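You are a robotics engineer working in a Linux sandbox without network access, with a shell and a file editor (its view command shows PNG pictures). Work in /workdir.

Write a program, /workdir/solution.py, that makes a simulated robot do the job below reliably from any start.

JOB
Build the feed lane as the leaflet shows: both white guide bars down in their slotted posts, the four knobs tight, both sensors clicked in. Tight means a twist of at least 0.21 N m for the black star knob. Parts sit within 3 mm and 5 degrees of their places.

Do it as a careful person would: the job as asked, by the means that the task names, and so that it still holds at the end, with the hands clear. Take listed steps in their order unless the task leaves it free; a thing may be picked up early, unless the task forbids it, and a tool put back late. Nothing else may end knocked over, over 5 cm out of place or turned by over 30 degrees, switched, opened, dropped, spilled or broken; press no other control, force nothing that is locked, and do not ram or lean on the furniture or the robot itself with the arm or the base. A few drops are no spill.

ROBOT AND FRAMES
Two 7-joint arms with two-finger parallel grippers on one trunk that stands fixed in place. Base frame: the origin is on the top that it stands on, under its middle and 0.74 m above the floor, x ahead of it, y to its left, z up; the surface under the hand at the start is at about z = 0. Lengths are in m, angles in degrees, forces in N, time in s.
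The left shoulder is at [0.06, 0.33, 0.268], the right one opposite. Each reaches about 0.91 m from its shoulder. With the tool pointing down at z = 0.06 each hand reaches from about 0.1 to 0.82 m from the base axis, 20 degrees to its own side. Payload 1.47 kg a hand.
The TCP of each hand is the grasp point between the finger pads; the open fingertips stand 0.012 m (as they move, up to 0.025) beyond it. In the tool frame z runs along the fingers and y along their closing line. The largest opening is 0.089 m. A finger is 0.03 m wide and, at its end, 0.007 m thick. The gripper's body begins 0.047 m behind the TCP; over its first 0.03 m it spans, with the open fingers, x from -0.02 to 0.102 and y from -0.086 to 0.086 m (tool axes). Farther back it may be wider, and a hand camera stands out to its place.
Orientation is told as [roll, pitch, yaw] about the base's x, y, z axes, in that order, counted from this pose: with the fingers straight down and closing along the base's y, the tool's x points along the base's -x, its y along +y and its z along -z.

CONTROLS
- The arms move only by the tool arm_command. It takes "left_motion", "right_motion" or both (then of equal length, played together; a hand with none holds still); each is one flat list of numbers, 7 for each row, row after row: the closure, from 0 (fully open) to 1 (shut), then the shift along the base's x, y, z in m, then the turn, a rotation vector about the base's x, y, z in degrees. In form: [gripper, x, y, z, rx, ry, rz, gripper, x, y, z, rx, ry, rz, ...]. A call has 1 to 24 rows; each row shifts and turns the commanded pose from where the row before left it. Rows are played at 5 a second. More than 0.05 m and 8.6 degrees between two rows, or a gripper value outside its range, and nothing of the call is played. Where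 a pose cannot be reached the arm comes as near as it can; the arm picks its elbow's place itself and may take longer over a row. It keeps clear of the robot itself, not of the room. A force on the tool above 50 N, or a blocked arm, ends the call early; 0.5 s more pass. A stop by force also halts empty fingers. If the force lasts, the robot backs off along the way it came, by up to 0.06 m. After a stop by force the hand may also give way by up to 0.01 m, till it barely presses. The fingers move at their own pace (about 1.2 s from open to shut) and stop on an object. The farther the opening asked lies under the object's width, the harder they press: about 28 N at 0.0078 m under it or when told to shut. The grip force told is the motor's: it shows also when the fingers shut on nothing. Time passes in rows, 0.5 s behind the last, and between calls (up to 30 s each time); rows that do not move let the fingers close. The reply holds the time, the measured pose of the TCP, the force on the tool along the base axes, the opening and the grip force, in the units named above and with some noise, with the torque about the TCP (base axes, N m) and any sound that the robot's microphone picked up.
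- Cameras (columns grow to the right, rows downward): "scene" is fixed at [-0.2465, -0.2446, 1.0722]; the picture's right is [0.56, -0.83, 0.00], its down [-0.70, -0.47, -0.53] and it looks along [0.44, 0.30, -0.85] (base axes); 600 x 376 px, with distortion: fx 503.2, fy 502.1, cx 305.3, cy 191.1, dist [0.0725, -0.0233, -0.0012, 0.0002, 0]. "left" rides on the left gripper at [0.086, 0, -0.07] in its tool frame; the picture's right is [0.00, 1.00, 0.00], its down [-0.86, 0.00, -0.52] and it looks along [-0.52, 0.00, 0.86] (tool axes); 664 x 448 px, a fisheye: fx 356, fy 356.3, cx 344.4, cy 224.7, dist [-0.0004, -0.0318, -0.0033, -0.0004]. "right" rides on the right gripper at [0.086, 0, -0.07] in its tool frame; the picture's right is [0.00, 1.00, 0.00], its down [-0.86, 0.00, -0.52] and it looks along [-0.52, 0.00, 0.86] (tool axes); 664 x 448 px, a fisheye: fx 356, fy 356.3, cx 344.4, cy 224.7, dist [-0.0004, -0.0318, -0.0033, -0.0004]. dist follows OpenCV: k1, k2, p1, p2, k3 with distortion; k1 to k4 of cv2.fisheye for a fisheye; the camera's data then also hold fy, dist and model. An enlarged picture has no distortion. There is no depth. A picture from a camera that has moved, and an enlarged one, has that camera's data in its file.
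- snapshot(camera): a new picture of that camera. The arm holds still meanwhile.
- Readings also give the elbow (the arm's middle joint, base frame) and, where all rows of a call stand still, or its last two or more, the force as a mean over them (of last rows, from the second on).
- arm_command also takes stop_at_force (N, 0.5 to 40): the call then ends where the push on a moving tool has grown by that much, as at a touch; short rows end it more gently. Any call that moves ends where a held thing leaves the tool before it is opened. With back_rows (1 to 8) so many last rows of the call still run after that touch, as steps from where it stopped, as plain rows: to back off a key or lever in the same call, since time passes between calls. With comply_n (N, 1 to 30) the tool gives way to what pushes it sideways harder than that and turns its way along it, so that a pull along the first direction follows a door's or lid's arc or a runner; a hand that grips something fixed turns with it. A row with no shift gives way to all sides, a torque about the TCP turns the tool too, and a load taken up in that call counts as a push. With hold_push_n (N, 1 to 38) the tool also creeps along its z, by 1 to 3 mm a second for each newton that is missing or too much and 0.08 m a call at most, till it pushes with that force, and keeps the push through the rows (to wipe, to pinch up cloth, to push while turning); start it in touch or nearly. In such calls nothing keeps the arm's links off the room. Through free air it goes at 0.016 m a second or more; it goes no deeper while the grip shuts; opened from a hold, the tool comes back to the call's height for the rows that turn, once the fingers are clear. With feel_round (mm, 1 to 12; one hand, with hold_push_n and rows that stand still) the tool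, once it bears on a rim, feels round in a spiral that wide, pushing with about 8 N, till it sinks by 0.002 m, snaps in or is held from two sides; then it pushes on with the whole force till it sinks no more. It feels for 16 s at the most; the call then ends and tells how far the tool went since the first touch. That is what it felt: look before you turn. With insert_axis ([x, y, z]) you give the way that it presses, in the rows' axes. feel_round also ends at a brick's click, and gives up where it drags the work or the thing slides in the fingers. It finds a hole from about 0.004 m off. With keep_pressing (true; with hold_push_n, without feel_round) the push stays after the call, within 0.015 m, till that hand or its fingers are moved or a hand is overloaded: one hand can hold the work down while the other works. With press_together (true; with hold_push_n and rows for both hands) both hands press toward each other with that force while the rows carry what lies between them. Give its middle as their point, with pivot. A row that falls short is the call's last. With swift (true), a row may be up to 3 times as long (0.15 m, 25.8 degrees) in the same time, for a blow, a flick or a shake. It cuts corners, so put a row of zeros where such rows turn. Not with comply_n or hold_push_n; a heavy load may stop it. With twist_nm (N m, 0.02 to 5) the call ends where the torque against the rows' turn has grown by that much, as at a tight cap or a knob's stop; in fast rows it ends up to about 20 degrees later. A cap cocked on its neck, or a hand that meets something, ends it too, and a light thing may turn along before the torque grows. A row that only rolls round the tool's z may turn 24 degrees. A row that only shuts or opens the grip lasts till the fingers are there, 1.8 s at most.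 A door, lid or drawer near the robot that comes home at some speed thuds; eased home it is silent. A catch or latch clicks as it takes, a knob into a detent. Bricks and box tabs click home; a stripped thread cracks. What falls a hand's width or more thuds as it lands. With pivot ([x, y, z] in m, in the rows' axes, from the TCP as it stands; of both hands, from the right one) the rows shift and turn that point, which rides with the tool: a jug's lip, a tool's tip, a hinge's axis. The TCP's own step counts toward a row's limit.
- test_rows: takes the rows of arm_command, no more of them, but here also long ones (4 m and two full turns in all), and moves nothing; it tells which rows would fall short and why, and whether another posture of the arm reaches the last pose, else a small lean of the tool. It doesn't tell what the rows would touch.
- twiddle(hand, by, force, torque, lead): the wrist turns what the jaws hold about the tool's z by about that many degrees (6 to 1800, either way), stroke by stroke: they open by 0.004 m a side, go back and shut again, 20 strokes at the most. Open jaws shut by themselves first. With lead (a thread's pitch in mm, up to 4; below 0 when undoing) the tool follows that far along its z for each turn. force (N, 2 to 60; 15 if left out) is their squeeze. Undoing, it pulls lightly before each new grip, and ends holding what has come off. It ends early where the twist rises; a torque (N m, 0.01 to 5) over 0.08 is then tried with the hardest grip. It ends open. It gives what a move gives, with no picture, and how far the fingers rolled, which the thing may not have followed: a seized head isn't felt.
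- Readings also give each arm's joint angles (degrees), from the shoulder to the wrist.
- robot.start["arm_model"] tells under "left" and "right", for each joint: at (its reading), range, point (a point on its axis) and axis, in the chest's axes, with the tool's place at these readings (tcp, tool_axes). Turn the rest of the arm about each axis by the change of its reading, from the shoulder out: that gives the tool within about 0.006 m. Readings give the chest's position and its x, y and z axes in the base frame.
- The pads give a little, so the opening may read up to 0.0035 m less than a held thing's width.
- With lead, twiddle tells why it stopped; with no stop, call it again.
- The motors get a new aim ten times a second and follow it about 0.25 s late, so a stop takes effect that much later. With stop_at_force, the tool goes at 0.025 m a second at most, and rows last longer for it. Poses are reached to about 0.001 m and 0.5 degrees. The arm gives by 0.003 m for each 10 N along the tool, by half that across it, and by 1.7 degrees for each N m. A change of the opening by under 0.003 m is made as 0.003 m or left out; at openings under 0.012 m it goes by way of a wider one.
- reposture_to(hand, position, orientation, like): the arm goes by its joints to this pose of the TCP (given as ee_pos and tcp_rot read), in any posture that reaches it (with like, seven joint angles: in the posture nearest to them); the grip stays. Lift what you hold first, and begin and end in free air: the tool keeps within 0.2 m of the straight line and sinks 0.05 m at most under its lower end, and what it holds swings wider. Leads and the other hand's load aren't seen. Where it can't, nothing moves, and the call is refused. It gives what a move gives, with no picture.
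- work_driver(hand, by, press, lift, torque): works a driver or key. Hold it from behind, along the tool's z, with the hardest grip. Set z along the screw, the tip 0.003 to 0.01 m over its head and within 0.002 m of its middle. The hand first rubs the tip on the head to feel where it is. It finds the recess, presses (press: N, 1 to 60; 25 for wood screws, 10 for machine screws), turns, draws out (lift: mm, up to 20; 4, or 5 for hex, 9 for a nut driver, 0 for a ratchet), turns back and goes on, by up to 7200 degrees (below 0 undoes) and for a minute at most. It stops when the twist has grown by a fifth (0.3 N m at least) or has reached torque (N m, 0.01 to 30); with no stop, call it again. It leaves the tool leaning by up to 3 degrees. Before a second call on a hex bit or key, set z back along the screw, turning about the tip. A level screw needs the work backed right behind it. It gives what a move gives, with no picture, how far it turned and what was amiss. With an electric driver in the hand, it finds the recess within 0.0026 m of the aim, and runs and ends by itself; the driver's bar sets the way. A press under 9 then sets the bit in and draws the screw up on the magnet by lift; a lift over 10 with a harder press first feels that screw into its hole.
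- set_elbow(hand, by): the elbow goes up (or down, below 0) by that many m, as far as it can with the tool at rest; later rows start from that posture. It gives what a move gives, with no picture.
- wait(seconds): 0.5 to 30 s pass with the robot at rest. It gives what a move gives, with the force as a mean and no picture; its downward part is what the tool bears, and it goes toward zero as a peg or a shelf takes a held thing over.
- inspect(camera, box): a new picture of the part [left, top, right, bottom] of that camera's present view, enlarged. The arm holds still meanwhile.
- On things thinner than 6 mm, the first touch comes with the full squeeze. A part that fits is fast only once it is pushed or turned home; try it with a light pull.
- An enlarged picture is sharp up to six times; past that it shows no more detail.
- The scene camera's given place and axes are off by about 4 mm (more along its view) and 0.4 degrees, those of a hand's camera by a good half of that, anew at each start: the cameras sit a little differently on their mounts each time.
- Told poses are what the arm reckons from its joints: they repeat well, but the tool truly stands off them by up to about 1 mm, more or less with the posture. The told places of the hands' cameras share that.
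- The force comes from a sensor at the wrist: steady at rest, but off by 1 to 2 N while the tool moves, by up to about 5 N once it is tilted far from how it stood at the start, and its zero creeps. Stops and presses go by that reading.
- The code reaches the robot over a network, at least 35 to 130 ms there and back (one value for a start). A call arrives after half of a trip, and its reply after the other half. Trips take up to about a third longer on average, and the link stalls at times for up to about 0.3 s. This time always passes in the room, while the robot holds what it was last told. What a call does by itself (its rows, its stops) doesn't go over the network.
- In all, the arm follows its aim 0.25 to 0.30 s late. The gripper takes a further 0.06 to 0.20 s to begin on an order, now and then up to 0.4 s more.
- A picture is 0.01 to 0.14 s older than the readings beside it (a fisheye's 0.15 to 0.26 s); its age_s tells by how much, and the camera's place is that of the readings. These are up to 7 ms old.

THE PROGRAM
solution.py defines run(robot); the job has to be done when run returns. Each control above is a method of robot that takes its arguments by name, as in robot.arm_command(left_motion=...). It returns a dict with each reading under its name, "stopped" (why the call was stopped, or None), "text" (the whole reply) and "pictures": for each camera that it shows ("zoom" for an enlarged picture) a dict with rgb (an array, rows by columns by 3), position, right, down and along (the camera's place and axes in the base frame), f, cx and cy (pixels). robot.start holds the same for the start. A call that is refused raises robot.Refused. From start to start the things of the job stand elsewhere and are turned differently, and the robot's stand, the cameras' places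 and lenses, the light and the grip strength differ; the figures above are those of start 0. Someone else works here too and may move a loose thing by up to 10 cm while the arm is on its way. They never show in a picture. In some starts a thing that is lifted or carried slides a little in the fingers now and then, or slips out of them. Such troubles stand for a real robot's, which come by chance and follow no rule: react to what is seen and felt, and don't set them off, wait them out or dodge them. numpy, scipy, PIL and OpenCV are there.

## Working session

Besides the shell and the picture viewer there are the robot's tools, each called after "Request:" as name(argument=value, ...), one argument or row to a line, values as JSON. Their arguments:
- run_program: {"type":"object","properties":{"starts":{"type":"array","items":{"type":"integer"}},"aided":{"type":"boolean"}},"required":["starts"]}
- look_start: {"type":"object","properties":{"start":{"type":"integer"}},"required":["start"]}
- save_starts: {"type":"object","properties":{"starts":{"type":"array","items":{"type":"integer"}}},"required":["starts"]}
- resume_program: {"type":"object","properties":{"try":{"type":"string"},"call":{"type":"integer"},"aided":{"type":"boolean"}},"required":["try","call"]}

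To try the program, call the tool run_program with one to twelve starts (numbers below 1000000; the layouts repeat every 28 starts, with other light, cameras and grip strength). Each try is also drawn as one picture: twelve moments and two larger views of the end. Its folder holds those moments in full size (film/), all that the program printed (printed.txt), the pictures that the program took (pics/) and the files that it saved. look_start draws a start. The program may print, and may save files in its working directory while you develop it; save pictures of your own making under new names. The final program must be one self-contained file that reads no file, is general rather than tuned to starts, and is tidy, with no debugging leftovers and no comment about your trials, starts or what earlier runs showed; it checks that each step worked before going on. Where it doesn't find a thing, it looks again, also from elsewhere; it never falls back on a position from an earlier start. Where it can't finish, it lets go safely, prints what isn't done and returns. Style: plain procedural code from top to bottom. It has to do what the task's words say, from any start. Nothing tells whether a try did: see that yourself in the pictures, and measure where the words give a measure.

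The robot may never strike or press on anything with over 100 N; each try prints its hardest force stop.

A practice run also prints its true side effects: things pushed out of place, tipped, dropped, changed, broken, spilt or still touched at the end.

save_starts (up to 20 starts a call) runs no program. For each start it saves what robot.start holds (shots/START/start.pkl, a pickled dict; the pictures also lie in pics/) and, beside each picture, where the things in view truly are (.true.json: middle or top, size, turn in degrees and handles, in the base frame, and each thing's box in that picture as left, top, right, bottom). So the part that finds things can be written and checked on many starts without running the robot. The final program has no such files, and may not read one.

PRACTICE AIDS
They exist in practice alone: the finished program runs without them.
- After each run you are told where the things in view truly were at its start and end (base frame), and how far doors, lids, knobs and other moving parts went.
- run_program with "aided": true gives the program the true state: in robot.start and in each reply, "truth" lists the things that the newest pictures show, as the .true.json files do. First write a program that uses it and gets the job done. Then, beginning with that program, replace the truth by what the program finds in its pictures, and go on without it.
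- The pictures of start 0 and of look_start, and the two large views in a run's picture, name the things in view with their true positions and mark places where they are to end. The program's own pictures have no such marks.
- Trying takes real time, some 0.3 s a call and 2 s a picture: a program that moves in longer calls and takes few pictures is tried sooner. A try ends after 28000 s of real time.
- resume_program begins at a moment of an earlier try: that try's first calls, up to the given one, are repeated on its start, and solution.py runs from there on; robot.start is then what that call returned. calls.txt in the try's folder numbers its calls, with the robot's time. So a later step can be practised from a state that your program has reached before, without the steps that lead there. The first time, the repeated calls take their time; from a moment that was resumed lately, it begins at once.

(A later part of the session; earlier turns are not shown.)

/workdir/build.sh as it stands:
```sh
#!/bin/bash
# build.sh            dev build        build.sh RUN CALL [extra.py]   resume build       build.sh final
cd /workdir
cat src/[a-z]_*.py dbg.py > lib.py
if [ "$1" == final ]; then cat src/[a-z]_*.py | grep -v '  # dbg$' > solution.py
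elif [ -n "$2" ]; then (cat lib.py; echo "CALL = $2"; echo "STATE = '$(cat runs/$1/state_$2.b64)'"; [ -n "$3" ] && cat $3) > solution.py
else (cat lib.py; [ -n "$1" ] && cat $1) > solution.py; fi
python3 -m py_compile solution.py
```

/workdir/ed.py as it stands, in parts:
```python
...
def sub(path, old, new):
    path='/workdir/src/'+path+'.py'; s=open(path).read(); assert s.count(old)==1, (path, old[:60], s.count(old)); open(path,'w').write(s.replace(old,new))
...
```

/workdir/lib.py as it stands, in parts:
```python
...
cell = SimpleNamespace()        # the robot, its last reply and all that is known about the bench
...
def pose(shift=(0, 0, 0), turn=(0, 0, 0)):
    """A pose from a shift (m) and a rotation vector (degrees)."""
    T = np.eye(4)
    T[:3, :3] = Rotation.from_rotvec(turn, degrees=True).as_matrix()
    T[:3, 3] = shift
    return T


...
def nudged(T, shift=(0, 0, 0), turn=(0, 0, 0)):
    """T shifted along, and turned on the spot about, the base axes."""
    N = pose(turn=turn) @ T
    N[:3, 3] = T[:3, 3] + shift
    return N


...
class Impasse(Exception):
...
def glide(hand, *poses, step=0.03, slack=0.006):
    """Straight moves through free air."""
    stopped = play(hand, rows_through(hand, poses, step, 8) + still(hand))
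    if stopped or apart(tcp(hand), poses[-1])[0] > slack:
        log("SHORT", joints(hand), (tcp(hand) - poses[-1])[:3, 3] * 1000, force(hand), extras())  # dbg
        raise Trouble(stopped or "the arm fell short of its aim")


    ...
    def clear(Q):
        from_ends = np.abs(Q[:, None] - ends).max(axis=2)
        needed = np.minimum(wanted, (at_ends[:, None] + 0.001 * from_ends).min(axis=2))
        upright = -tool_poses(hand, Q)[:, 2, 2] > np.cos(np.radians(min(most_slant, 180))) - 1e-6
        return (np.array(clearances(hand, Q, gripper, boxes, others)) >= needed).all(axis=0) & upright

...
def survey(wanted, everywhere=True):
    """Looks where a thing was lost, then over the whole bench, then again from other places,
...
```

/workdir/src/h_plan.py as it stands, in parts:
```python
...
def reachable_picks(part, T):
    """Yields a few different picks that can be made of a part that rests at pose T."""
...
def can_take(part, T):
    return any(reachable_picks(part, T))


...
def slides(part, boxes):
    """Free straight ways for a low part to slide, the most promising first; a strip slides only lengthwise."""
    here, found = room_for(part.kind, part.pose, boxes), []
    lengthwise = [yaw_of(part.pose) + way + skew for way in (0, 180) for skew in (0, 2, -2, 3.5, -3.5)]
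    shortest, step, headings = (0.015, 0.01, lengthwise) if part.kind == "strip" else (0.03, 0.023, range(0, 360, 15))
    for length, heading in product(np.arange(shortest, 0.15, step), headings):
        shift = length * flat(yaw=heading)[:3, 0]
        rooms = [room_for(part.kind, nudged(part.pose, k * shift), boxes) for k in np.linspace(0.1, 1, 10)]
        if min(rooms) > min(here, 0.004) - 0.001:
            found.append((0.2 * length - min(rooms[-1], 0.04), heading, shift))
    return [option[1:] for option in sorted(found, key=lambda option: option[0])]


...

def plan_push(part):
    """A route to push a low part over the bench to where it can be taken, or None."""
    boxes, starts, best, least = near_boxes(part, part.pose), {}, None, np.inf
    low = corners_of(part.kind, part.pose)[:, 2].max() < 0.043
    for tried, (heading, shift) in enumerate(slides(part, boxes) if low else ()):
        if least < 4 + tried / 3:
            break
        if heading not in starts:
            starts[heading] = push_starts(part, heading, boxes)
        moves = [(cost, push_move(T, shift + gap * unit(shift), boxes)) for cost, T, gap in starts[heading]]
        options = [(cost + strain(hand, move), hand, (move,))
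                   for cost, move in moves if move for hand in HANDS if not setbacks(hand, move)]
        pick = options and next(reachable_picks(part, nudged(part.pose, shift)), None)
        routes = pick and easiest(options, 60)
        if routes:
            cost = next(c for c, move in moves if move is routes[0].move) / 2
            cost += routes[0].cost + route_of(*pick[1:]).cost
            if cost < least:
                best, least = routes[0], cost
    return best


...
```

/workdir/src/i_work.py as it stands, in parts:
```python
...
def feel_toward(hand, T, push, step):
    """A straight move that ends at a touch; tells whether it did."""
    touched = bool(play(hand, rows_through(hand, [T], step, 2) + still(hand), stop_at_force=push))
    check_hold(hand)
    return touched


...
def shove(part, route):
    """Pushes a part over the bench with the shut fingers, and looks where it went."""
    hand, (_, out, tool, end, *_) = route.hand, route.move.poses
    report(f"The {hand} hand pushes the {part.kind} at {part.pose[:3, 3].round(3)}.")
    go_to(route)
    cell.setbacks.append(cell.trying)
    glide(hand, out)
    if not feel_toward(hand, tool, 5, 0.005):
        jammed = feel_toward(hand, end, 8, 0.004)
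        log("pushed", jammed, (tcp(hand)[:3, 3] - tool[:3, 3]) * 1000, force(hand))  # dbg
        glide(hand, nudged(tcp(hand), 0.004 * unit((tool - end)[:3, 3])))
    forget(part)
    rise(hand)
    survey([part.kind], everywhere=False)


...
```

```bash
cd /workdir; sed -n 330,600p src/i_work.py; sed -n 62,172p src/h_plan.py
```

```text
        play(hand, still(hand, 4))
        if not slipped(hand):       # a part that slips out here may well drop into its seat
            cell.lost_at = (goal - cell.plate)[:2, 3]
            raise
        log("slipped over the seat")  # dbg
    let_go(hand)
    check_seat(hand, part, resting)
    part.pose, part.seat = goal, seat
    part.fast = part.kind != "knob" and (part.kind != "sensor" or "snap" in cell.heard)
    cell.parts = [p for p in cell.parts if p.seat is not None or open_count(p.kind)]
    report(f"The {part.kind} is on its seat.")


def twiddle_down(hand):
    """Screws a knob down by rolling the wrist; tells whether it got tight."""
    top = tcp(hand)
    for _ in range(6):
        stopped = call("twiddle", hand=hand, by=1800, force=20, torque=TWIST, lead=1.25)
        cell.aim[hand] = tcp(hand)
        log("twiddle", stopped, height_over(hand, top) * 1000, joints(hand), extras())  # dbg
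        if stopped or height_over(hand, top) < -THREAD - 0.003:
            break
    return "twist" in (stopped or "")


def swing_down(hand, gap):
    """Screws a knob down by swinging the hand, which may be tilted, round it; tells whether it got tight."""
    def rows(opening, angle=0, count=1):
        return [[1 - opening / FULL_GAP, 0, 0, 0, 0, 0, angle / count]] * count

    for stroke in range(45):
        stopped = play(hand, rows(gap) + rows(gap, 2 * SWING if stroke else SWING, 8) + rows(gap) + rows(0.015)) or \
            play(hand, rows(0.015, -2 * SWING, 12), twist_nm=TWIST)
        if stopped:
            log("stroke", stroke, stopped[:80], finger_gap(hand) * 1000, torque(hand), force(hand))  # dbg
            return "torque grew" in stopped
    return False


def tighten(part):
    """Turns a knob that sits on its stud until it is down on the bridge and tight."""
    route = plan_reach(part, -0.008, 0.042, (0, 15, -15, 25, -25), SWING)
    hand, tool = route.hand, route.move.tool
    log("reach", hand, slant_of(tool), route.cost, route.way[-1])  # dbg
    go_to(route)
    set_gap(hand, route.move.gap)
    upright = slant_of(tool) < 5
    if feel_toward(hand, raised(tool, 0.01 * upright), 5, 0.005):
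        raise Trouble("the fingers met something on the way to the knob")
    tight = upright and twiddle_down(hand) or swing_down(hand, route.move.gap)
    set_gap(hand, route.move.gap)
    glide(hand, raised(tcp(hand), -height_over(hand, route.move.poses[0])), step=0.01, slack=0.02)
    check_seat(hand, part, part.pose)
    if not tight:
        raise Trouble("the knob is not tight yet")
    part.fast = True


def click_in(part):
    """Presses on a sensor that sits in its bridge until it snaps in."""
    route = plan_reach(part, SHAPES["sensor"].half[2], 0)
    hand, tool = route.hand, route.move.tool
    go_to(route)
    glide(hand, raised(tool, 0.012))
    feel_toward(hand, raised(tool, -0.004), 3, 0.002)
    log("touch", height_over(hand, tool) * 1000, force(hand), extras())  # dbg
    for push in (28, 37):
        if "snap" not in cell.heard:
            press(hand, push)
            log("  at", (tcp(hand)[:3, 3] - tool[:3, 3]) * 1000)  # dbg
    glide(hand, route.move.poses[0], step=0.01, slack=0.02)
    check_seat(hand, part, part.pose)
    if "snap" not in cell.heard:
        raise Trouble("the sensor did not click")
    part.fast = True


# ------------------------------------------------------------------ the job

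PATIENCE = 5400     # s after which no further step is begun


def open_seats(kind):
    taken = [part.seat for part in cell.parts if part.kind == kind]
    return sorted(((n, cell.plate @ T) for n, T in enumerate(seats(kind)) if n not in taken), key=lambda s: s[1][1, 3])


def move_out(part, seat, most_cost=np.inf, keep_out=()):
    """Takes a part to a better place on the bench, and stands it up if it has fallen; tells whether there was a way."""
    toppled = fallen(part.kind, part.pose)
    plan = plan_righting(part, seat) if toppled else plan_relay(part, seat, keep_out)
    if not plan or plan.cost > most_cost:
        return False
    log("relay", part.kind, plan.route.hand, part.pose[:3, 3], plan.goals[0][:3, 3], plan.goals[0][2, 2], slant_of(plan.route.move.tool), plan.cost)  # dbg
    pick(part, plan.route)
    set_down(plan.route.hand, plan.goals)
    if toppled:
        forget(part)
        survey([part.kind], everywhere=False)
    return True


def slide_out(part):
    route = plan_push(part)
    if route:
        log("push", part.kind, route.hand, part.pose[:3, 3], (route.move.poses[3] - route.move.tool)[:3, 3], route.move.tool[:3, 2], slant_of(route.move.tool), route.cost)  # dbg
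        shove(part, route)
    return bool(route)


def near(kind, T, part, distance):
    return room_for(kind, T, [(part.pose, SHAPES[part.kind].half)]) < distance


def clear_round(kind, spots, within=0.06):
    """Moves away one of the other parts that crowd a part of this kind at these poses; tells whether it did."""
    boxes = [(T, SHAPES[kind].half + within) for T in spots]
    crowd = [(room_for(p.kind, p.pose, boxes), p) for p in loose() if p.kind in ORDER and p.kind != kind]
    return any(move_out(part, open_seats(part.kind)[0][1], keep_out=boxes)
               for room, part in sorted(crowd, key=lambda c: c[0]) if room < 0)


def fit_next(kind):
    """Brings one more part of a kind to its seat, or nearer to it, or clears what is in its way."""
    survey([kind, *cell.lost], everywhere=False)
    for _ in range(2):
        survey([kind], everywhere=not loose(kind))
    if not loose(kind):
        raise Impasse(f"no further {kind} is to be seen")
    parts, places = sorted(loose(kind), key=lambda part: part.pose[1, 3]), open_seats(kind)
    pairs = [(part, (seat, T)) for part, (seat, T) in list(zip(parts, places)) + list(product(parts, places))
             if not any(near(kind, T, p, 0.002) for p in loose() if p is not part)]
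    for part, (seat, T) in pairs:
        plan = not fallen(kind, part.pose) and plan_fitting(part, part.pose, T)
        if plan and plan.route.cost > 4 and move_out(part, T, plan.cost - 3):
            return
        if plan:
            log("plan", kind, plan.route.hand, part.pose[:3, 3], seat, slant_of(plan.route.move.tool), plan.cost)  # dbg
            pick(part, plan.route)
            fit_in(plan.route.hand, plan.goals, seat)
            return
    if not (any(move_out(part, T) for part, (_, T) in pairs) or any(slide_out(part) for part in parts) or
            clear_round(kind, [part.pose for part in parts] + [T for _, T in places]) or
            clear_round(kind, [part.pose for part in parts], 0.15)):
        cell.setbacks, cell.trying = [], None
        for part in parts:
            part.sure = False
        raise Trouble(f"no {kind} can be reached")


def clear_ahead(kind):
    """Moves away a later part that the growing lane would put out of reach; tells whether all is clear."""
    for part in loose():
        if part.sure and part.kind in ORDER[ORDER.index(kind) + 1:] and \
                room_for(part.kind, part.pose, cell.fixed[1:2]) < 0.15 and not at_its_turn(can_take, part, part.pose):
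            log("ahead", part.kind, part.pose[:3, 3])  # dbg
            if move_out(part, open_seats(part.kind)[0][1]) or slide_out(part) or \
                    any(clear_round(part.kind, [part.pose], within) for within in (0.06, 0.15)):
                return False
    return True


def recover(put_back, spare):
    """After a trouble: brings both hands up, empty. What they hold goes to a free place, or back to where it was;
    with `spare` room under it for fingers that stand out."""
    for hand in HANDS:
        part = cell.held[hand]
        play(hand, still(hand, 4))
        if slipped(hand):
            forget(part)
        if not cell.held[hand] and finger_gap(hand) > (1 - cell.closure[hand]) * FULL_GAP + 0.002:
            set_gap(hand, finger_gap(hand) + 0.009)
        rise(hand)
        if cell.held[hand]:
            goals = ([] if put_back else free_poses(part, tcp(hand)[:3, 3])) or [part.pose]
            set_down(hand, [raised(goal, spare) for goal in goals])
            if spare:
                forget(part)


def attempt(step, *arguments):
    """Runs a step and, if it goes wrong, says why and makes the hands free again."""
    if cell.reply["clock"] > PATIENCE:
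        raise Impasse("too much time has gone by")
    ways_out = (False, 0), (False, 0), (True, 0), (False, 0.012), (True, 0.012)
    for action, given in [(step, arguments)] + [(recover, way) for way in ways_out]:
        cell.trying = None
        try:
            return action(*given)
        except Trouble as trouble:
            report(f"Trouble: {trouble}.")
            cell.setbacks += [cell.trying] if cell.trying else []
    raise Impasse("the hands could not be made free")


def setup(robot):
    cell.robot, cell.reply, cell.rng = robot, robot.start, np.random.default_rng(0)
    cell.parts, cell.lost, cell.lost_at, cell.setbacks, cell.trying, cell.heard = [], {}, None, [], None, ""
    cell.arms = {hand: build_arm(hand) for hand in HANDS}
    cell.mast = np.vstack([beads(*c) for c in MAST_CAPSULES])
    cell.closure = {hand: 0.0 for hand in HANDS}
    cell.held = {hand: None for hand in HANDS}
    cell.aim = {hand: tcp(hand) for hand in HANDS}
    cell.mount = {hand: np.eye(4) for hand in HANDS}
    cell.camera_place = {hand: carry(inv(tcp(hand)), robot.start["pictures"][hand]["position"]) for hand in HANDS}
    cell.lens = {hand: read_picture(hand, robot.start["pictures"][hand]) for hand in HANDS}
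    # Until the plate is found, the leaflet and the walls are taken to be as near as they can be.
    cell.fixed = [box((0.44, -2, 0), (0.7, 2, 0.3))]
    cell.bench = np.array([(-0.1, -0.9), (0.66, 0.9)])
    cell.wall_x, cell.wall_y = 0.66, min(-0.48, (present_spheres("right")[0] @ (0, 1, 0, -1)).min() - 0.02)


def still_to_do(kind):
    return COUNTS[kind] - sum(part.fast for part in cell.parts if part.kind == kind)


def build():
    for kind in ORDER:
        for _ in range(8 if kind in ("post", "bar") else 0):
            if attempt(clear_ahead, kind):
                break
        for _ in range(4 * COUNTS[kind] + 8):
            waiting = [part for part in cell.parts if part.seat is not None and not part.fast]
            checkpoint() if still_to_do(kind) else 0  # dbg
            if waiting:
                attempt(tighten if waiting[0].kind == "knob" else click_in, waiting[0])
            elif still_to_do(kind):
                attempt(fit_next, kind)
        if still_to_do(kind):
            raise Impasse(f"not every {kind} could be fitted")


def stand_back():
    """Empties the hands and takes them up, clear of the lane."""
    for hand, side in zip(HANDS, (1, -1)):
        if cell.held[hand]:
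            play(hand, rows_through(hand, [raised(tcp(hand), -tcp(hand)[2, 3])], 0.005, 2), stop_at_force=3)
            let_go(hand)
        rise(hand)
        aim_camera(hand, np.array([0.35, 0.35 * side, 0]), 0.5, yaws_near(present_yaw(hand)))


def run(robot):
    setup(robot)
    for steps in ((find_plate, calibrate, lambda: survey(COUNTS), build), (stand_back,)):
        try:
            for step in steps:
                step()
        except (Trouble, Impasse) as trouble:
            report(f"Stopped: {trouble}.")
    undone = [f"{still_to_do(kind)} of {COUNTS[kind]} {kind}s" for kind in ORDER if still_to_do(kind)]
    print("Not fitted: " + ", ".join(undone) + "." if undone else "The feed lane is built.")
def as_gripped(kind, T, grasp, skew):
    return nudged(squared(kind, T, grasp.tool[:3, 1]), turn=(0, 0, skew))


def bench_grasps(kind, rest):
    """Ways to hold a thing that rests at that pose, for moving it about the bench."""
    half, found = SHAPES[kind].half, []
    round_about_z = SHAPES[kind].spins and abs(rest[2, 2]) > 0.9
    for T in [rest @ flat(yaw=turn) for turn in (range(0, 180, 30) if round_about_z else (0,))]:
        top = T[2, 3] + np.abs(T[2, :3]) @ half
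        height = max(top - 0.03, max(2 * T[2, 3] - top, 0) + 0.0025)
        for axis in (1,) if round_about_z else range(3):
            width, held = 2 * half[axis], squared(kind, rest, np.eye(3)[axis])
            into_slot = (kind, axis) == ("post", 0) and abs(T[2, 2]) > 0.9
            if width > 0.07 or abs((held @ inv(rest) @ T)[2, axis]) > 0.3 or into_slot:
                continue
            heading = np.degrees(np.arctan2(T[1, axis], T[0, axis]))
            holds = list(product(range(-60, 61, 15), (0,), (0, 0.007, -0.007), (height,)))
            if kind == "strip":     # only an end of it may stand clear of the plate; rolling it takes a shallow hold
                holds += product((0, 15, -15), (0,), (0, 0.11, -0.11, 0.119, -0.119), (height, top - 0.0065))
            if kind == "post" and fallen(kind, T):      # a steep tilt is possible only near its ends
                holds += product((30, -30, 45, -45, 60, -60), (0,), (0.025, -0.025), (height,))
            if kind == "sensor" and not round_about_z and axis < 2:     # the hand may also lean round its axis
                holds += product((0, 10, -10), (20, -20), (0, 0.007, -0.007), (0.0088,))
            for turn, (tilt, roll, aside, level) in product((90, -90), holds):
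                lean = np.sin(np.radians(tilt))
                tips = (aside - (0.012 if kind == "knob" else 0.008) * lean, 0, level + 0.0135 * abs(lean) - T[2, 3])
                frame = inv(held) @ flat(*T[:3, 3], heading + turn) @ pose(turn=(roll, 0, 0))
                tool = frame @ tilted_tool(tips, tilt, width)
                if (box_gaps(carry(tool, HOUSING[:, :3]), [(pose(), half)]) - HOUSING[:, 3]).min() > 0.004:
                    found.append(SimpleNamespace(tool=tool, width=width,
                                                 cost=100 * (abs(aside) + level - height) + 20 * width))
    return found


def slant_of(T):
    return np.degrees(np.arccos(np.clip(-T[2, 2], -1, 1)))


def backed(T, distance):
    return T @ pose((0, 0, -distance))


def cleared(T, spheres):
    """T raised until the spheres, given in its frame, are over everything on the bench."""
    return raised(T, max(CLEAR_HEIGHT - (carry(T, spheres[:, :3])[:, 2] - spheres[:, 3]).min(), 0.002))


def hand_room(poses, gripper, boxes, guard=True):
    """The least gap that the hand keeps on its way through the poses; it may skim the bench.
    The guard round the robot's columns holds for the hand, not for its load."""
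    steps = [poses[0]] + [T for A, B in zip(poses, poses[1:]) for T in between(A, B, 0.012, 5)]
    middles, radii = np.array([carry(T, gripper[:, :3]) for T in steps]), gripper[:, 3]
    columns = np.vstack([cell.mast] + [arm.spheres[arm.links == 0] for arm in cell.arms.values()])
    own = sphere_gap(middles, radii, columns[:, :3], columns[:, 3]).min() - SELF_ROOM if guard else 1
    return min((box_gaps(middles, boxes) - radii).min(), 10 * (middles[..., 2] - radii).min(), own)


def setbacks(hand, move):
    """How often this move has gone wrong before."""
    differences = [apart(T, move.tool) for failed, T in cell.setbacks if failed == hand]
    return sum(distance < 0.03 and angle < 20 for distance, angle in differences)


def strain(hand, move):
    """Grows as a move comes too near to the shoulder or to the end of the arm's reach, and with each setback."""
    distances = wrist_reach(hand, move)
    return np.inf if distances.max() > 0.72 else \
        30 * max(distances.max() - 0.6, 0.25 - distances.min(), 0) + distances.mean() + 4 * setbacks(hand, move)


def near_boxes(part, T):
    return [(B, half) for B, half in obstacles(part) if box_gaps(T[None, :3, 3], [(B, half + (0, 0, 1))])[0] < 0.4]


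def lookout(start, points):
    """The nearest pose, level with `start`, from which the hand's camera has the points in view."""
    poses = [nudged(start, unit(start[:3, 0] * (1, 1, 0)) * shift) for shift in np.arange(0, 0.11, 0.015)]
    return next((T for T in poses if project(lens_at(HANDS[0], T), points)[:, 1].min() > 20), poses[-1])


def pick_move(part, grasp, T, skew):
    """How the hand looks at a part at pose T, comes to it and leaves with it; None if it has no room.
    With a skew, the closing fingers turn the part by that many degrees."""
    tool = as_gripped(part.kind, T, grasp, skew) @ grasp.tool
    if slant_of(tool) > (32 if skew else 62):
        return None
    span = grasp.width + 2 * SHAPES[part.kind].half @ (np.abs(tool[:3, 1] @ T[:3, :3]) - np.abs(grasp.tool[:3, 1]))
    load, boxes = load_spheres(part.kind, inv(grasp.tool)), near_boxes(part, tool)
    spares = (0.018, 0.012, 0.008, 0.005)[:4 if part.kind == "strip" else 3]
    if hand_room([tool], hand_spheres(span + spares[-1]), boxes) < 0.0015:
        return None
    for spare, back in product(spares, (0.04, 0.11)):
        gripper, out = hand_spheres(span + spare), backed(tool, back)
        start, loaded = cleared(out, gripper), np.vstack([gripper, load])
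        room = hand_room([start, out, tool], gripper, boxes)
        if room < (0.0015 if spare < 0.01 else 0.004):
            continue
        lifts = [raised(tool, 0.01), cleared(tool, loaded)]
        snug = min(0.001, room_for(part.kind, T, boxes) - 0.001)
        if slant_of(tool) > 5 and \
                (hand_room(lifts, gripper, boxes) < 0.001 or hand_room(lifts, load, boxes, False) < snug):
            lifts = [lifts[0], raised(out, 0.01), cleared(out, loaded)]
            if hand_room(lifts, load, boxes, False) < snug:
                continue
        return SimpleNamespace(poses=[lookout(start, corners_of(part.kind, T)), start, out, tool, *lifts], tool=tool,
                               gap=span + spare, grasp=grasp, skew=skew, boxes=boxes, routes={},
                               cost=grasp.cost + abs(skew) / 5 + slant_cost(tool) - 200 * min(room, 0.012) - 50 * spare)
    return None
```

```bash
cd /workdir; cat t95.py; cat t14.py; sed -n 1,299p src/c_move.py | grep -n "def " ; sed -n '/^def glide/,/^def /p' src/c_move.py; sed -n '/^def rows_through/,/^def /p' src/c_move.py
```

```text
from t14 import *
layout(19)
print([(p.kind,np.round(p.pose[:3,3],3),round(yaw_of(p.pose))) for p in cell.parts if abs(p.pose[0,3]-.4)<.12])
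ss=sorted(loose('strip'),key=lambda p:p.pose[0,3]); s=ss[0]
ss[1].pose=cell.plate@seats('strip')[1]; ss[1].seat=1
for y in (.177,.150,.122):
    s.pose=flat(.384+(.177-y)*.05,y,.008,-88)
    t0=time.time(); print(y,'take',can_take(s,s.pose))
    boxes=near_boxes(s,s.pose); sl=slides(s,boxes); print(len(sl),[(round(h),round(norm(v),3), bool(can_take(s,nudged(s.pose,v)))) for h,v in sl][:70])
    for h in (-88,92): print(h,len(push_starts(s,h,boxes)))
    r=plan_push(s); print(r and (r.hand,(r.move.poses[3]-r.move.tool)[:3,3],r.cost),time.time()-t0)
# offline: plan the whole job on a saved layout
from devp import *
import sys
def layout(s):
    fake(s if s<14 else 0); plate,parts=pickle.load(open(f'layouts/{s}.pkl','rb')); set_plate(plate); cell.parts=[p for p in parts if not over_plate(p.pose[:3,3])]
    for p in parts:
        p.fast=False; p.sure=True
        if p.kind=='sensor' and s==7 and p.pose[0,3]>0.1: p.pose=flat(*p.pose[:3,3],-90)@pose(turn=(0,96,0))
        if p.kind=='sensor' and s==13 and p.pose[0,3]<0.2: p.pose=flat(*p.pose[:3,3],49)@pose(turn=(0,96,0))
def job(s):
    layout(s); print(s,end=' ')
    def pk(part,route): cell.cur=part; cell.sl=f"{round(slant_of(route.move.tool)) or ''}"+(f'*{route.cost:.0f}' if route.cost>2 else '')
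    def fi(hand,goals,seat):
        cell.cur.pose=goals[0]; cell.cur.seat=seat; print(f'{cell.cur.kind[:2]}{hand[0].upper()}{cell.sl or ""}',end='')
        if cell.cur.kind in('knob','sensor'):
            r=plan_reach(cell.cur,*((-0.008, 0.042, (0, 15, -15, 25, -25), SWING) if cell.cur.kind=='knob' else (0.027,0))); print(f'+{r.hand[0]}'+(f'*{r.cost:.0f}' if r.cost>2 else ''),end='')
    def sd(hand,goals): cell.cur.pose=goals[0]; print(f'({cell.cur.kind[:2]}{hand[0].upper()}{cell.sl or ""}>{goals[0][0,3]:.2f},{goals[0][1,3]:.2f}{"U" if cell.cur.kind=="sensor" and goals[0][2,2]>.9 else ""})',end='')
    def dg(part,r): sh=(r.move.poses[3]-r.move.tool)[:3,3]; part.pose=nudged(part.pose,sh-.010*unit(sh)); print(f'<push {part.kind[:2]}{r.hand[0].upper()}{slant_of(r.move.tool):.0f}*{r.cost:.0f} {sh[:2]} tipz {carry(r.move.tool,(0,0,tip_reach(0)))[2]:.3f} z {r.move.tool[:3,2].round(2)} xdot {abs(r.move.tool[:3,0]@unit(sh)):.1f}>',end='')
    lib.pick,lib.fit_in,lib.set_down,lib.shove,lib.survey,lib.log=pk,fi,sd,dg,lambda *k,**o:None,lambda *a:print('AHEAD',a[1],end=' ') if a[0]=='ahead' else None
    for kind in ORDER:
        t0=time.time()
        if kind in ('post','bar'): any(clear_ahead(kind) for _ in range(8)); print(f'[{time.time()-t0:.0f}]' if time.time()-t0>4 else '',end='')
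        for _ in range(8):
            if not loose(kind) or not open_seats(kind): break
            t0=time.time()
            try: fit_next(kind)
            except Trouble as e: print('!!',e,[p.pose[:3,3] for p in loose(kind)],end=' '); break
            finally: print(f'[{time.time()-t0:.0f}]' if time.time()-t0>4 else '',end=' ',flush=True)
    print()
if __name__=='__main__':
    for s in map(int,sys.argv[1:]): job(s)
26:def report(text):
30:def other(hand):
34:def joints(hand):
38:def tcp(hand):
44:def finger_gap(hand):
48:def force(hand):
52:def torque(hand):
56:def call(control, **arguments):
66:def rows_through(hand, poses, step, angle):
75:def play(hand, rows, **options):
90:def still(hand, count=1):
94:def glide(hand, *poses, step=0.03, slack=0.006):
102:def passable(hand, poses):
110:def set_gap(hand, gap):
115:def other_spheres(hand, movable=False):
122:def awkwardness(Q):
126:def ways_along(hand, Q, move, others, slack=0.0):
140:def plan_route(hand, move, near=None):
159:def wrist_reach(hand, move):
163:def joint_line(a, b):
167:def plan_travel(hand, goal, detour):
178:    def clear(Q):
184:    def grow(tree, target):
192:    def branch(tree):
226:def reposture(hand, posture):
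236:def go_by_joints(hand, corners, stride):
253:def travel(hand, goal, good_enough):
265:def posture_error(hand, posture):
271:def make_way(hand, way, sight):
289:def go_to(route, sight=np.zeros((0, 4))):
def glide(hand, *poses, step=0.03, slack=0.006):
    """Straight moves through free air."""
    stopped = play(hand, rows_through(hand, poses, step, 8) + still(hand))
    if stopped or apart(tcp(hand), poses[-1])[0] > slack:
        log("SHORT", joints(hand), (tcp(hand) - poses[-1])[:3, 3] * 1000, force(hand), extras())  # dbg
        raise Trouble(stopped or "the arm fell short of its aim")


def passable(hand, poses):
def rows_through(hand, poses, step, angle):
    rows, A = [], cell.aim[hand]
    for B in poses:
        for T in between(A, B, step, angle):
            rows.append([cell.closure[hand], *(T[:3, 3] - A[:3, 3]), *turn_between(A, T)])
            A = T
    return rows


def play(hand, rows, **options):
```

```bash
cd /workdir; ls runs | tail -14; head -40 runs/033_start131/printed.txt; echo ......; head -60 runs/033_start140/printed.txt
```

```text
032_start120
032_start122
033_start130
033_start131
033_start132
033_start133
033_start134
033_start135
033_start136
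033_start137
033_start138
033_start139
033_start140
033_start141
122 s: The left hand takes the strip at [0.44  0.22  0.008].
161 s: The strip is on its seat.
161 s: The left hand pushes the strip at [0.384 0.174 0.008].
198 s: The left hand pushes the strip at [0.385 0.15  0.007].
236 s: The left hand takes the sensor at [0.445 0.064 0.013].
295 s: The right hand takes the bar at [ 0.32  -0.107  0.049].
349 s: The left hand takes the bar at [0.299 0.387 0.049].
412 s: Trouble: no strip can be reached.
424 s: Trouble: no strip can be reached.
431 s: Trouble: no strip can be reached.
438 s: Trouble: no strip can be reached.
445 s: Trouble: no strip can be reached.
452 s: Trouble: no strip can be reached.
460 s: Trouble: no strip can be reached.
467 s: Trouble: no strip can be reached.
474 s: Trouble: no strip can be reached.
482 s: Trouble: no strip can be reached.
488 s: Stopped: not every strip could be fitted.
Not fitted: 1 of 2 strips, 1 of 1 blocks, 4 of 4 posts, 2 of 2 bars, 2 of 2 bridges, 4 of 4 knobs, 2 of 2 sensors.
......
174 s: The right hand takes the strip at [0.367 0.178 0.008].
232 s: The strip is on its seat.
232 s: The left hand takes the strip at [0.416 0.204 0.008].
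282 s: The strip is on its seat.
282 s: The left hand takes the block at [0.293 0.514 0.027].
321 s: The block is on its seat.
321 s: The right hand takes the bar at [ 0.259 -0.053  0.049].
361 s: Trouble: the bar is not where it was seen.
366 s: The left hand pushes the knob at [0.092 0.027 0.012].
420 s: Trouble: stopped in row 6 (left hand): the force on the tool passed its limit at 53 N (the readings are from after the stop); the commanded pose is now the measured one.
426 s: The left hand pushes the knob at [0.092 0.027 0.012].
463 s: Trouble: the arm fell short of its aim.
469 s: The right hand takes the post at [0.123 0.104 0.052].
543 s: Trouble: stopped in row 6 (right hand): the force on the tool passed its limit at 50 N (the readings are from after the stop); the commanded pose is now the measured one.
568 s: The right hand takes the knob at [0.092 0.027 0.012].
615 s: Trouble: the knob cannot be brought to its place.
618 s: Trouble: the knob cannot be brought to its place.
621 s: Trouble: the knob cannot be brought to its place.
624 s: Trouble: the knob cannot be brought to its place.
680 s: The right hand takes the post at [ 0.37  -0.31   0.052].
748 s: The post is on its seat.
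748 s: The right hand takes the post at [ 0.264 -0.287  0.053].
819 s: The post is on its seat.
819 s: The left hand takes the post at [0.113 0.491 0.052].
893 s: The post is on its seat.
893 s: The left hand takes the post at [0.395 0.53  0.052].
939 s: The post is on its seat.
939 s: The left hand takes the bar at [0.234 0.433 0.049].
992 s: Trouble: the bar does not go in.
1033 s: The left hand takes the bar at [0.13  0.65  0.049].
1072 s: The bar is on its seat.
1367 s: Stopped: no further bar is to be seen.
Not fitted: 1 of 2 bars, 2 of 2 bridges, 4 of 4 knobs, 2 of 2 sensors.
```

```bash
cd /workdir; OMP_NUM_THREADS=1 timeout 550 python3 t95.py 2>&1 | cut -c1-1800
```

```text
[('bar', array([0.297, 0.389, 0.049]), 4), ('bridge', array([0.486, 0.453, 0.006]), 92), ('block', array([0.498, 0.541, 0.027]), 106), ('post', array([0.373, 0.581, 0.053]), -170), ('strip', array([0.44 , 0.221, 0.008]), 97), ('strip', array([0.384, 0.178, 0.008]), 92), ('holder', array([ 0.445, -0.029,  0.014]), 0), ('bar', array([ 0.322, -0.103,  0.049]), 4), ('bridge', array([ 0.419, -0.174,  0.006]), 85), ('post', array([ 0.353, -0.256,  0.052]), -13), ('sensor', array([0.445, 0.065, 0.013]), -167), ('sensor', array([ 0.406, -0.335,  0.013]), 165)]
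0.177 take False
43 [(-84, np.float64(0.015), False), (-86, np.float64(0.015), False), (-88, np.float64(0.015), False), (-84, np.float64(0.025), False), (88, np.float64(0.015), False), (-90, np.float64(0.015), False), (90, np.float64(0.015), False), (-86, np.float64(0.025), False), (-92, np.float64(0.015), False), (92, np.float64(0.015), False), (-84, np.float64(0.035), True), (94, np.float64(0.015), False), (-88, np.float64(0.025), False), (88, np.float64(0.025), False), (-86, np.float64(0.035), False), (-84, np.float64(0.045), True), (-90, np.float64(0.025), False), (90, np.float64(0.025), False), (-92, np.float64(0.025), False), (-84, np.float64(0.055), True), (-88, np.float64(0.035), False), (-86, np.float64(0.045), False), (92, np.float64(0.025), False), (88, np.float64(0.035), False), (-90, np.float64(0.035), False), (90, np.float64(0.035), False), (-86, np.float64(0.055), True), (-88, np.float64(0.045), False), (88, np.float64(0.045), False), (-92, np.float64(0.035), False), (-90, np.float64(0.045), False), (90, np.float64(0.045), False), (-88, np.float64(0.055), False), (88, np.float64(0.055), False), (88, np.float64(0.065), False), (-90, np.float64(0.055), False), (90, np.float64(0.055), False), (88, np.float64(0.075), False), (90, np.float64(0.065), False), (-88, np.float64(0.065), False), (-90, np.float64(0.065), False), (-86, np.float64(0.065), False), (90, np.float64(0.075), False)]
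-88 7
92 11
('left', array([ 0.004, -0.042,  0.   ]), np.float64(1.3331456861017519)) 14.651895999908447
0.15 take False
46 [(-84, np.float64(0.015), False), (-86, np.float64(0.015), False), (-88, np.float64(0.015), False), (-84, np.float64(0.025), True), (88, np.float64(0.015), False), (-90, np.float64(0.015), False), (90, np.float64(0.015), False), (-86, np.float64(0.025), False), (-92, np.float64(0.015), False), (92, np.float64(0.015), False), (94, np.float64(0.015), False), (-88, np.float64(0.025), False), (88, np.float64(0.025), False), (96, np.float64(0.015), False), (-90, np.float64(0.025), False), (90, np.float64(0.025), False), (-92, np.float64(0.025), False), (92, np.float64(0.025), False), (-88, np.float64(0.035), False), (88, np.float64(0.035), False), (-86, np.float64(0.035), False), (-84, np.float64(0.035), False), (94, np.float64(0.025), False), (-90, np.float64(0.035), False), (90, np.float64(0.035), False), (96, np.float64(0.025), False), (88, np.float64(0.045), False), (-92, np.float64(0.035), False), (92, np.float64(0.035), False), (90, np.float64(0.045), False), (94, np.float64(0.035), False), (88, np.float64(0.055), False), (92, np.float64(0.045), False), (90, np.float64(0.055), False), (88, np.float64(0.065), True), (92, np.float64(0.055), False), (90, np.float64(0.065), False), (88, np.float64(0.075), True), (88, np.float64(0.085), True), (90, np.float64(0.075), False), (92, np.float64(0.065), False), (88, np.float64(0.095), True), (90, np.float64(0.085), False), (88, np.float64(0.105), True), (90, np.float64(0.095), False), (90, np.float64(0.105), False)]
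-88 10
92 7
('left', array([ 0.003, -0.032,  0.   ]), np.float64(1.54643800252918)) 12.135368347167969
0.122 take False
44 [(88, np.float64(0.015), False), (90, np.float64(0.015), False), (92, np.float64(0.015), False), (94, np.float64(0.015), False), (88, np.float64(0.025), True), (96, np.float64(0.015), False), (90, np.float64(0.025), False), (92, np.float64(0.025), False), (88, np.float64(0.035), True), (94, np.float64(0.025), False), (90, np.float64(0.035), True), (96, np.float64(0.025), False), (88, np.float64(0.045), True), (92, np.float64(0.035), False), (90, np.float64(0.045), True), (94, np.float64(0.035), False), (88, np.float64(0.055), False), (96, np.float64(0.035), False), (92, np.float64(0.045), False), (90, np.float64(0.055), False), (88, np.float64(0.065), False), (94, np.float64(0.045), False), (92, np.float64(0.055), False), (90, np.float64(0.065), False), (88, np.float64(0.075), True), (88, np.float64(0.085), True), (94, np.float64(0.055), False), (90, np.float64(0.075), False), (92, np.float64(0.065), False), (88, np.float64(0.095), True), (90, np.float64(0.085), False), (92, np.float64(0.075), False), (88, np.float64(0.105), True), (90, np.float64(0.095), True), (92, np.float64(0.085), False), (88, np.float64(0.115), True), (90, np.float64(0.105), True), (88, np.float64(0.125), True), (92, np.float64(0.095), False), (90, np.float64(0.115), True), (90, np.float64(0.125), True), (92, np.float64(0.105), False), (88, np.float64(0.135), True), (90, np.float64(0.135), True)]
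-88 14
92 0
None 18.15908145904541
```

```bash
cd /workdir; grep -n "push\|relay" runs/032_start103/printed.txt | head; grep -l "pushes the strip" runs/03[0-3]*/printed.txt; grep -h "pushes the strip" runs/03[0-3]*/printed.txt; grep -n '"strip"' src/d_models.py; grep -n "PLATE_TOP\b.*=\|POCKET_FLOOR.*=" src/*.py | head -3
```

```text
runs/033_start131/printed.txt
runs/033_start135/printed.txt
161 s: The left hand pushes the strip at [0.384 0.174 0.008].
198 s: The left hand pushes the strip at [0.385 0.15  0.007].
186 s: The left hand pushes the strip at [0.379 0.176 0.008].
120:          "strip": box_shape((0.12, 0.009, 0.008), "green"), "bar": box_shape((0.1495, 0.0108, 0.049), "light"),
src/d_models.py:63:PLATE_TOP, POCKET_FLOOR, BAR_TOP, STUD_TOP = 0.016, 0.011, 0.114, 0.145
src/d_models.py:76:    return shape((0.082, 0.2, PLATE_TOP), "dark", edges, solids, rests=[flat()])
src/h_plan.py:374:    manners = [(90, 0.003, 0), (0, 0.003, 2), (90, PLATE_TOP + 0.0025, 3 + riding)][:1 if part.kind == "strip" else 3]
```

```bash
cd /workdir; cat > /tmp/e.py <<'EOF'
import sys; sys.path.insert(0,'/workdir')
from ed import *
sub('src/h_plan.py','''def plan_push(part):''','''def pick_after(part, shift):
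    """A pick of a part that has been pushed by a shift, or None. A strip keeps roughly to its own line."""
    if part.kind == "strip":
        line = part.pose[:3, 0]
        shift = line * (line @ shift)
        if not all(can_take(part, nudged(part.pose, shift + np.cross(line, (0, 0, k)))) for k in (0.002, -0.002)):
            return None
    return next(reachable_picks(part, nudged(part.pose, shift)), None)


def plan_push(part):''')
sub('src/h_plan.py','''        pick = options and next(reachable_picks(part, nudged(part.pose, shift)), None)
''','''        pick = options and pick_after(part, shift)
''')
sub('src/h_plan.py','''    shortest, step, headings = (0.015, 0.01, lengthwise) if part.kind == "strip" else (0.03, 0.023, range(0, 360, 15))
    for length, heading in product(np.arange(shortest, 0.15, step), headings):
''','''    lengths = np.arange(0.015, 0.18, 0.01) if part.kind == "strip" else np.arange(0.03, 0.15, 0.023)
    for length, heading in product(lengths, lengthwise if part.kind == "strip" else range(0, 360, 15)):
''')
sub('src/i_work.py','''    """Moves away a later part that the growing lane would put out of reach; tells whether all is clear."""
''','''    """Moves away a later part that the growing lane would put out of reach; tells whether all is clear."""
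    survey(list(cell.lost), everywhere=False)
''')
sub('src/i_work.py','''    glide(hand, out)
    if not feel_toward(hand, tool, 5, 0.005):
''','''    if not (feel_toward(hand, out, 5, 0.005) or feel_toward(hand, tool, 5, 0.005)):
''')
EOF
python3 /tmp/e.py; cat ed.py; ./build.sh; (OMP_NUM_THREADS=1 timeout 550 python3 t14.py 19 > o1.txt 2>&1 &  OMP_NUM_THREADS=1 timeout 550 python3 t14.py 23 > o2.txt 2>&1; wait); cat o1.txt o2.txt; head -12 runs/032_start103/printed.txt | cut -c1-200; grep -n "push" runs/032_start103/printed.txt | head
```

```text
import re
def sub(path, old, new):
    path='/workdir/src/'+path+'.py'; s=open(path).read(); assert s.count(old)==1, (path, old[:60], s.count(old)); open(path,'w').write(s.replace(old,new))
def swap(path, name, new):
    path='/workdir/src/'+path+'.py'; s=open(path).read(); m=re.search(r'^def '+name+r'\([^\n]*\n(?:(?:[ \t][^\n]*)?\n)*', s, re.M); assert m,(path,name)
    tail='\n\n' if m.end()<len(s) else ''
    open(path,'w').write(s[:m.start()]+(new.strip('\n')+'\n'+tail if new else '')+s[m.end():])
19 stL <push stL40*1 [ 0.003 -0.032] tipz 0.012 z [-0.64 -0.06 -0.77] xdot 0.0> <push stL0*2 [ 0.002 -0.024] tipz 0.003 z [ 0.  0. -1.] xdot 0.0> (stL15>0.45,0.24)[4] stL blL [6]poR poR poL*2 poL15 [6]baL baL brR brL knL*3+r knL+l (knL15>0.30,-0.13)[7] knR+r knL+l[13] seL45+r (seL>0.45,0.11)[8] seL35+l 
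23 stL <push stL40*1 [0.006 0.064] tipz 0.012 z [-0.64  0.06 -0.77] xdot 0.0>[9] (stL15>0.45,0.15) stL blL [9]poR poR poL15 poL15 [8]baL baL brR brL knR+r knL+r (knR>0.45,0.10)[8] knL+l knL+l[13] seR35+r seR35+l 
22 said; 1718 calls; 239:Trouble: injected drop. | 317:Trouble: injected drop. | 483:Trouble: injected drop. | 658:Trouble: the bar is not where it was seen. | 679:Trouble: the bridge is not where it Traceback (most recent call last):
  File "/tmp/e.py", line 3, in <module>
    sub('src/h_plan.py','''def plan_push(part):''','''def pick_after(part, shift):
    ~~~^^^^^^^^^^^^^^^^^^^^^^^^^^^^^^^^^^^^^^^^^^^^^^^^^^^^^^^^^^^^^^^^^^^^^^^^^^^
        """A pick of a part that has been pushed by a shift, or None. A strip keeps roughly to its own line."""
        ^^^^^^^^^^^^^^^^^^^^^^^^^^^^^^^^^^^^^^^^^^^^^^^^^^^^^^^^^^^^^^^^^^^^^^^^^^^^^^^^^^^^^^^^^^^^^^^^^^^^^^^
    ...<7 lines>...
    
    
    def plan_push(part):''')
    ^^^^^^^^^^^^^^^^^^^^^^^^
  File "/workdir/ed.py", line 3, in sub
    path='/workdir/src/'+path+'.py'; s=open(path).read(); assert s.count(old)==1, (path, old[:60], s.count(old)); open(path,'w').write(s.replace(old,new))
                                       ~~~~^^^^^^
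FileNotFoundError: [Errno 2] No such file or directory: '/workdir/src/src/h_plan.py.py'
```

```bash
cd /workdir; sed -i "s#'src/h_plan.py'#'h_plan'#; s#'src/i_work.py'#'i_work'#" /tmp/e.py; python3 /tmp/e.py; diff -r src bak/src_33 | grep -c '^[<>]'; ./build.sh; (OMP_NUM_THREADS=1 timeout 550 python3 t14.py 19 > o1.txt 2>&1 &  OMP_NUM_THREADS=1 timeout 550 python3 t14.py 23 > o2.txt 2>&1; wait); cat o1.txt o2.txt
```

```text
20
19 stL (seL>0.25,-0.21)[30] (baL>0.15,0.06)[27] <push stL0*1 [0.002 0.084] tipz 0.003 z [-0.  0. -1.] xdot 0.0>[27] (stL>0.45,0.15) stL blL [6]poR poR poL poL15 [6]baL baR brR brL knL*3+r knL+l knL+l[12] (knL15>0.34,-0.13)[7] knR+r seL45+r seR45+l 
23 stL <push stL40*2 [0.007 0.084] tipz 0.012 z [-0.64  0.06 -0.77] xdot 0.0>[10] (stL>0.45,0.15) stL blL [9]poR poR poL15 poL15 [7]baL baL brR brL knR+r knL+r (knR>0.45,0.10)[8] knL+l knL+l[12] seR35+r seR35+l 
```

```bash
cd /workdir; ./build.sh final; awk 'length>120' solution.py | wc -l; grep -c dbg solution.py; cp solution.py bak/final_34.py; rm -rf bak/src_34; cp -r src bak/src_34
```

```text
0
0
```

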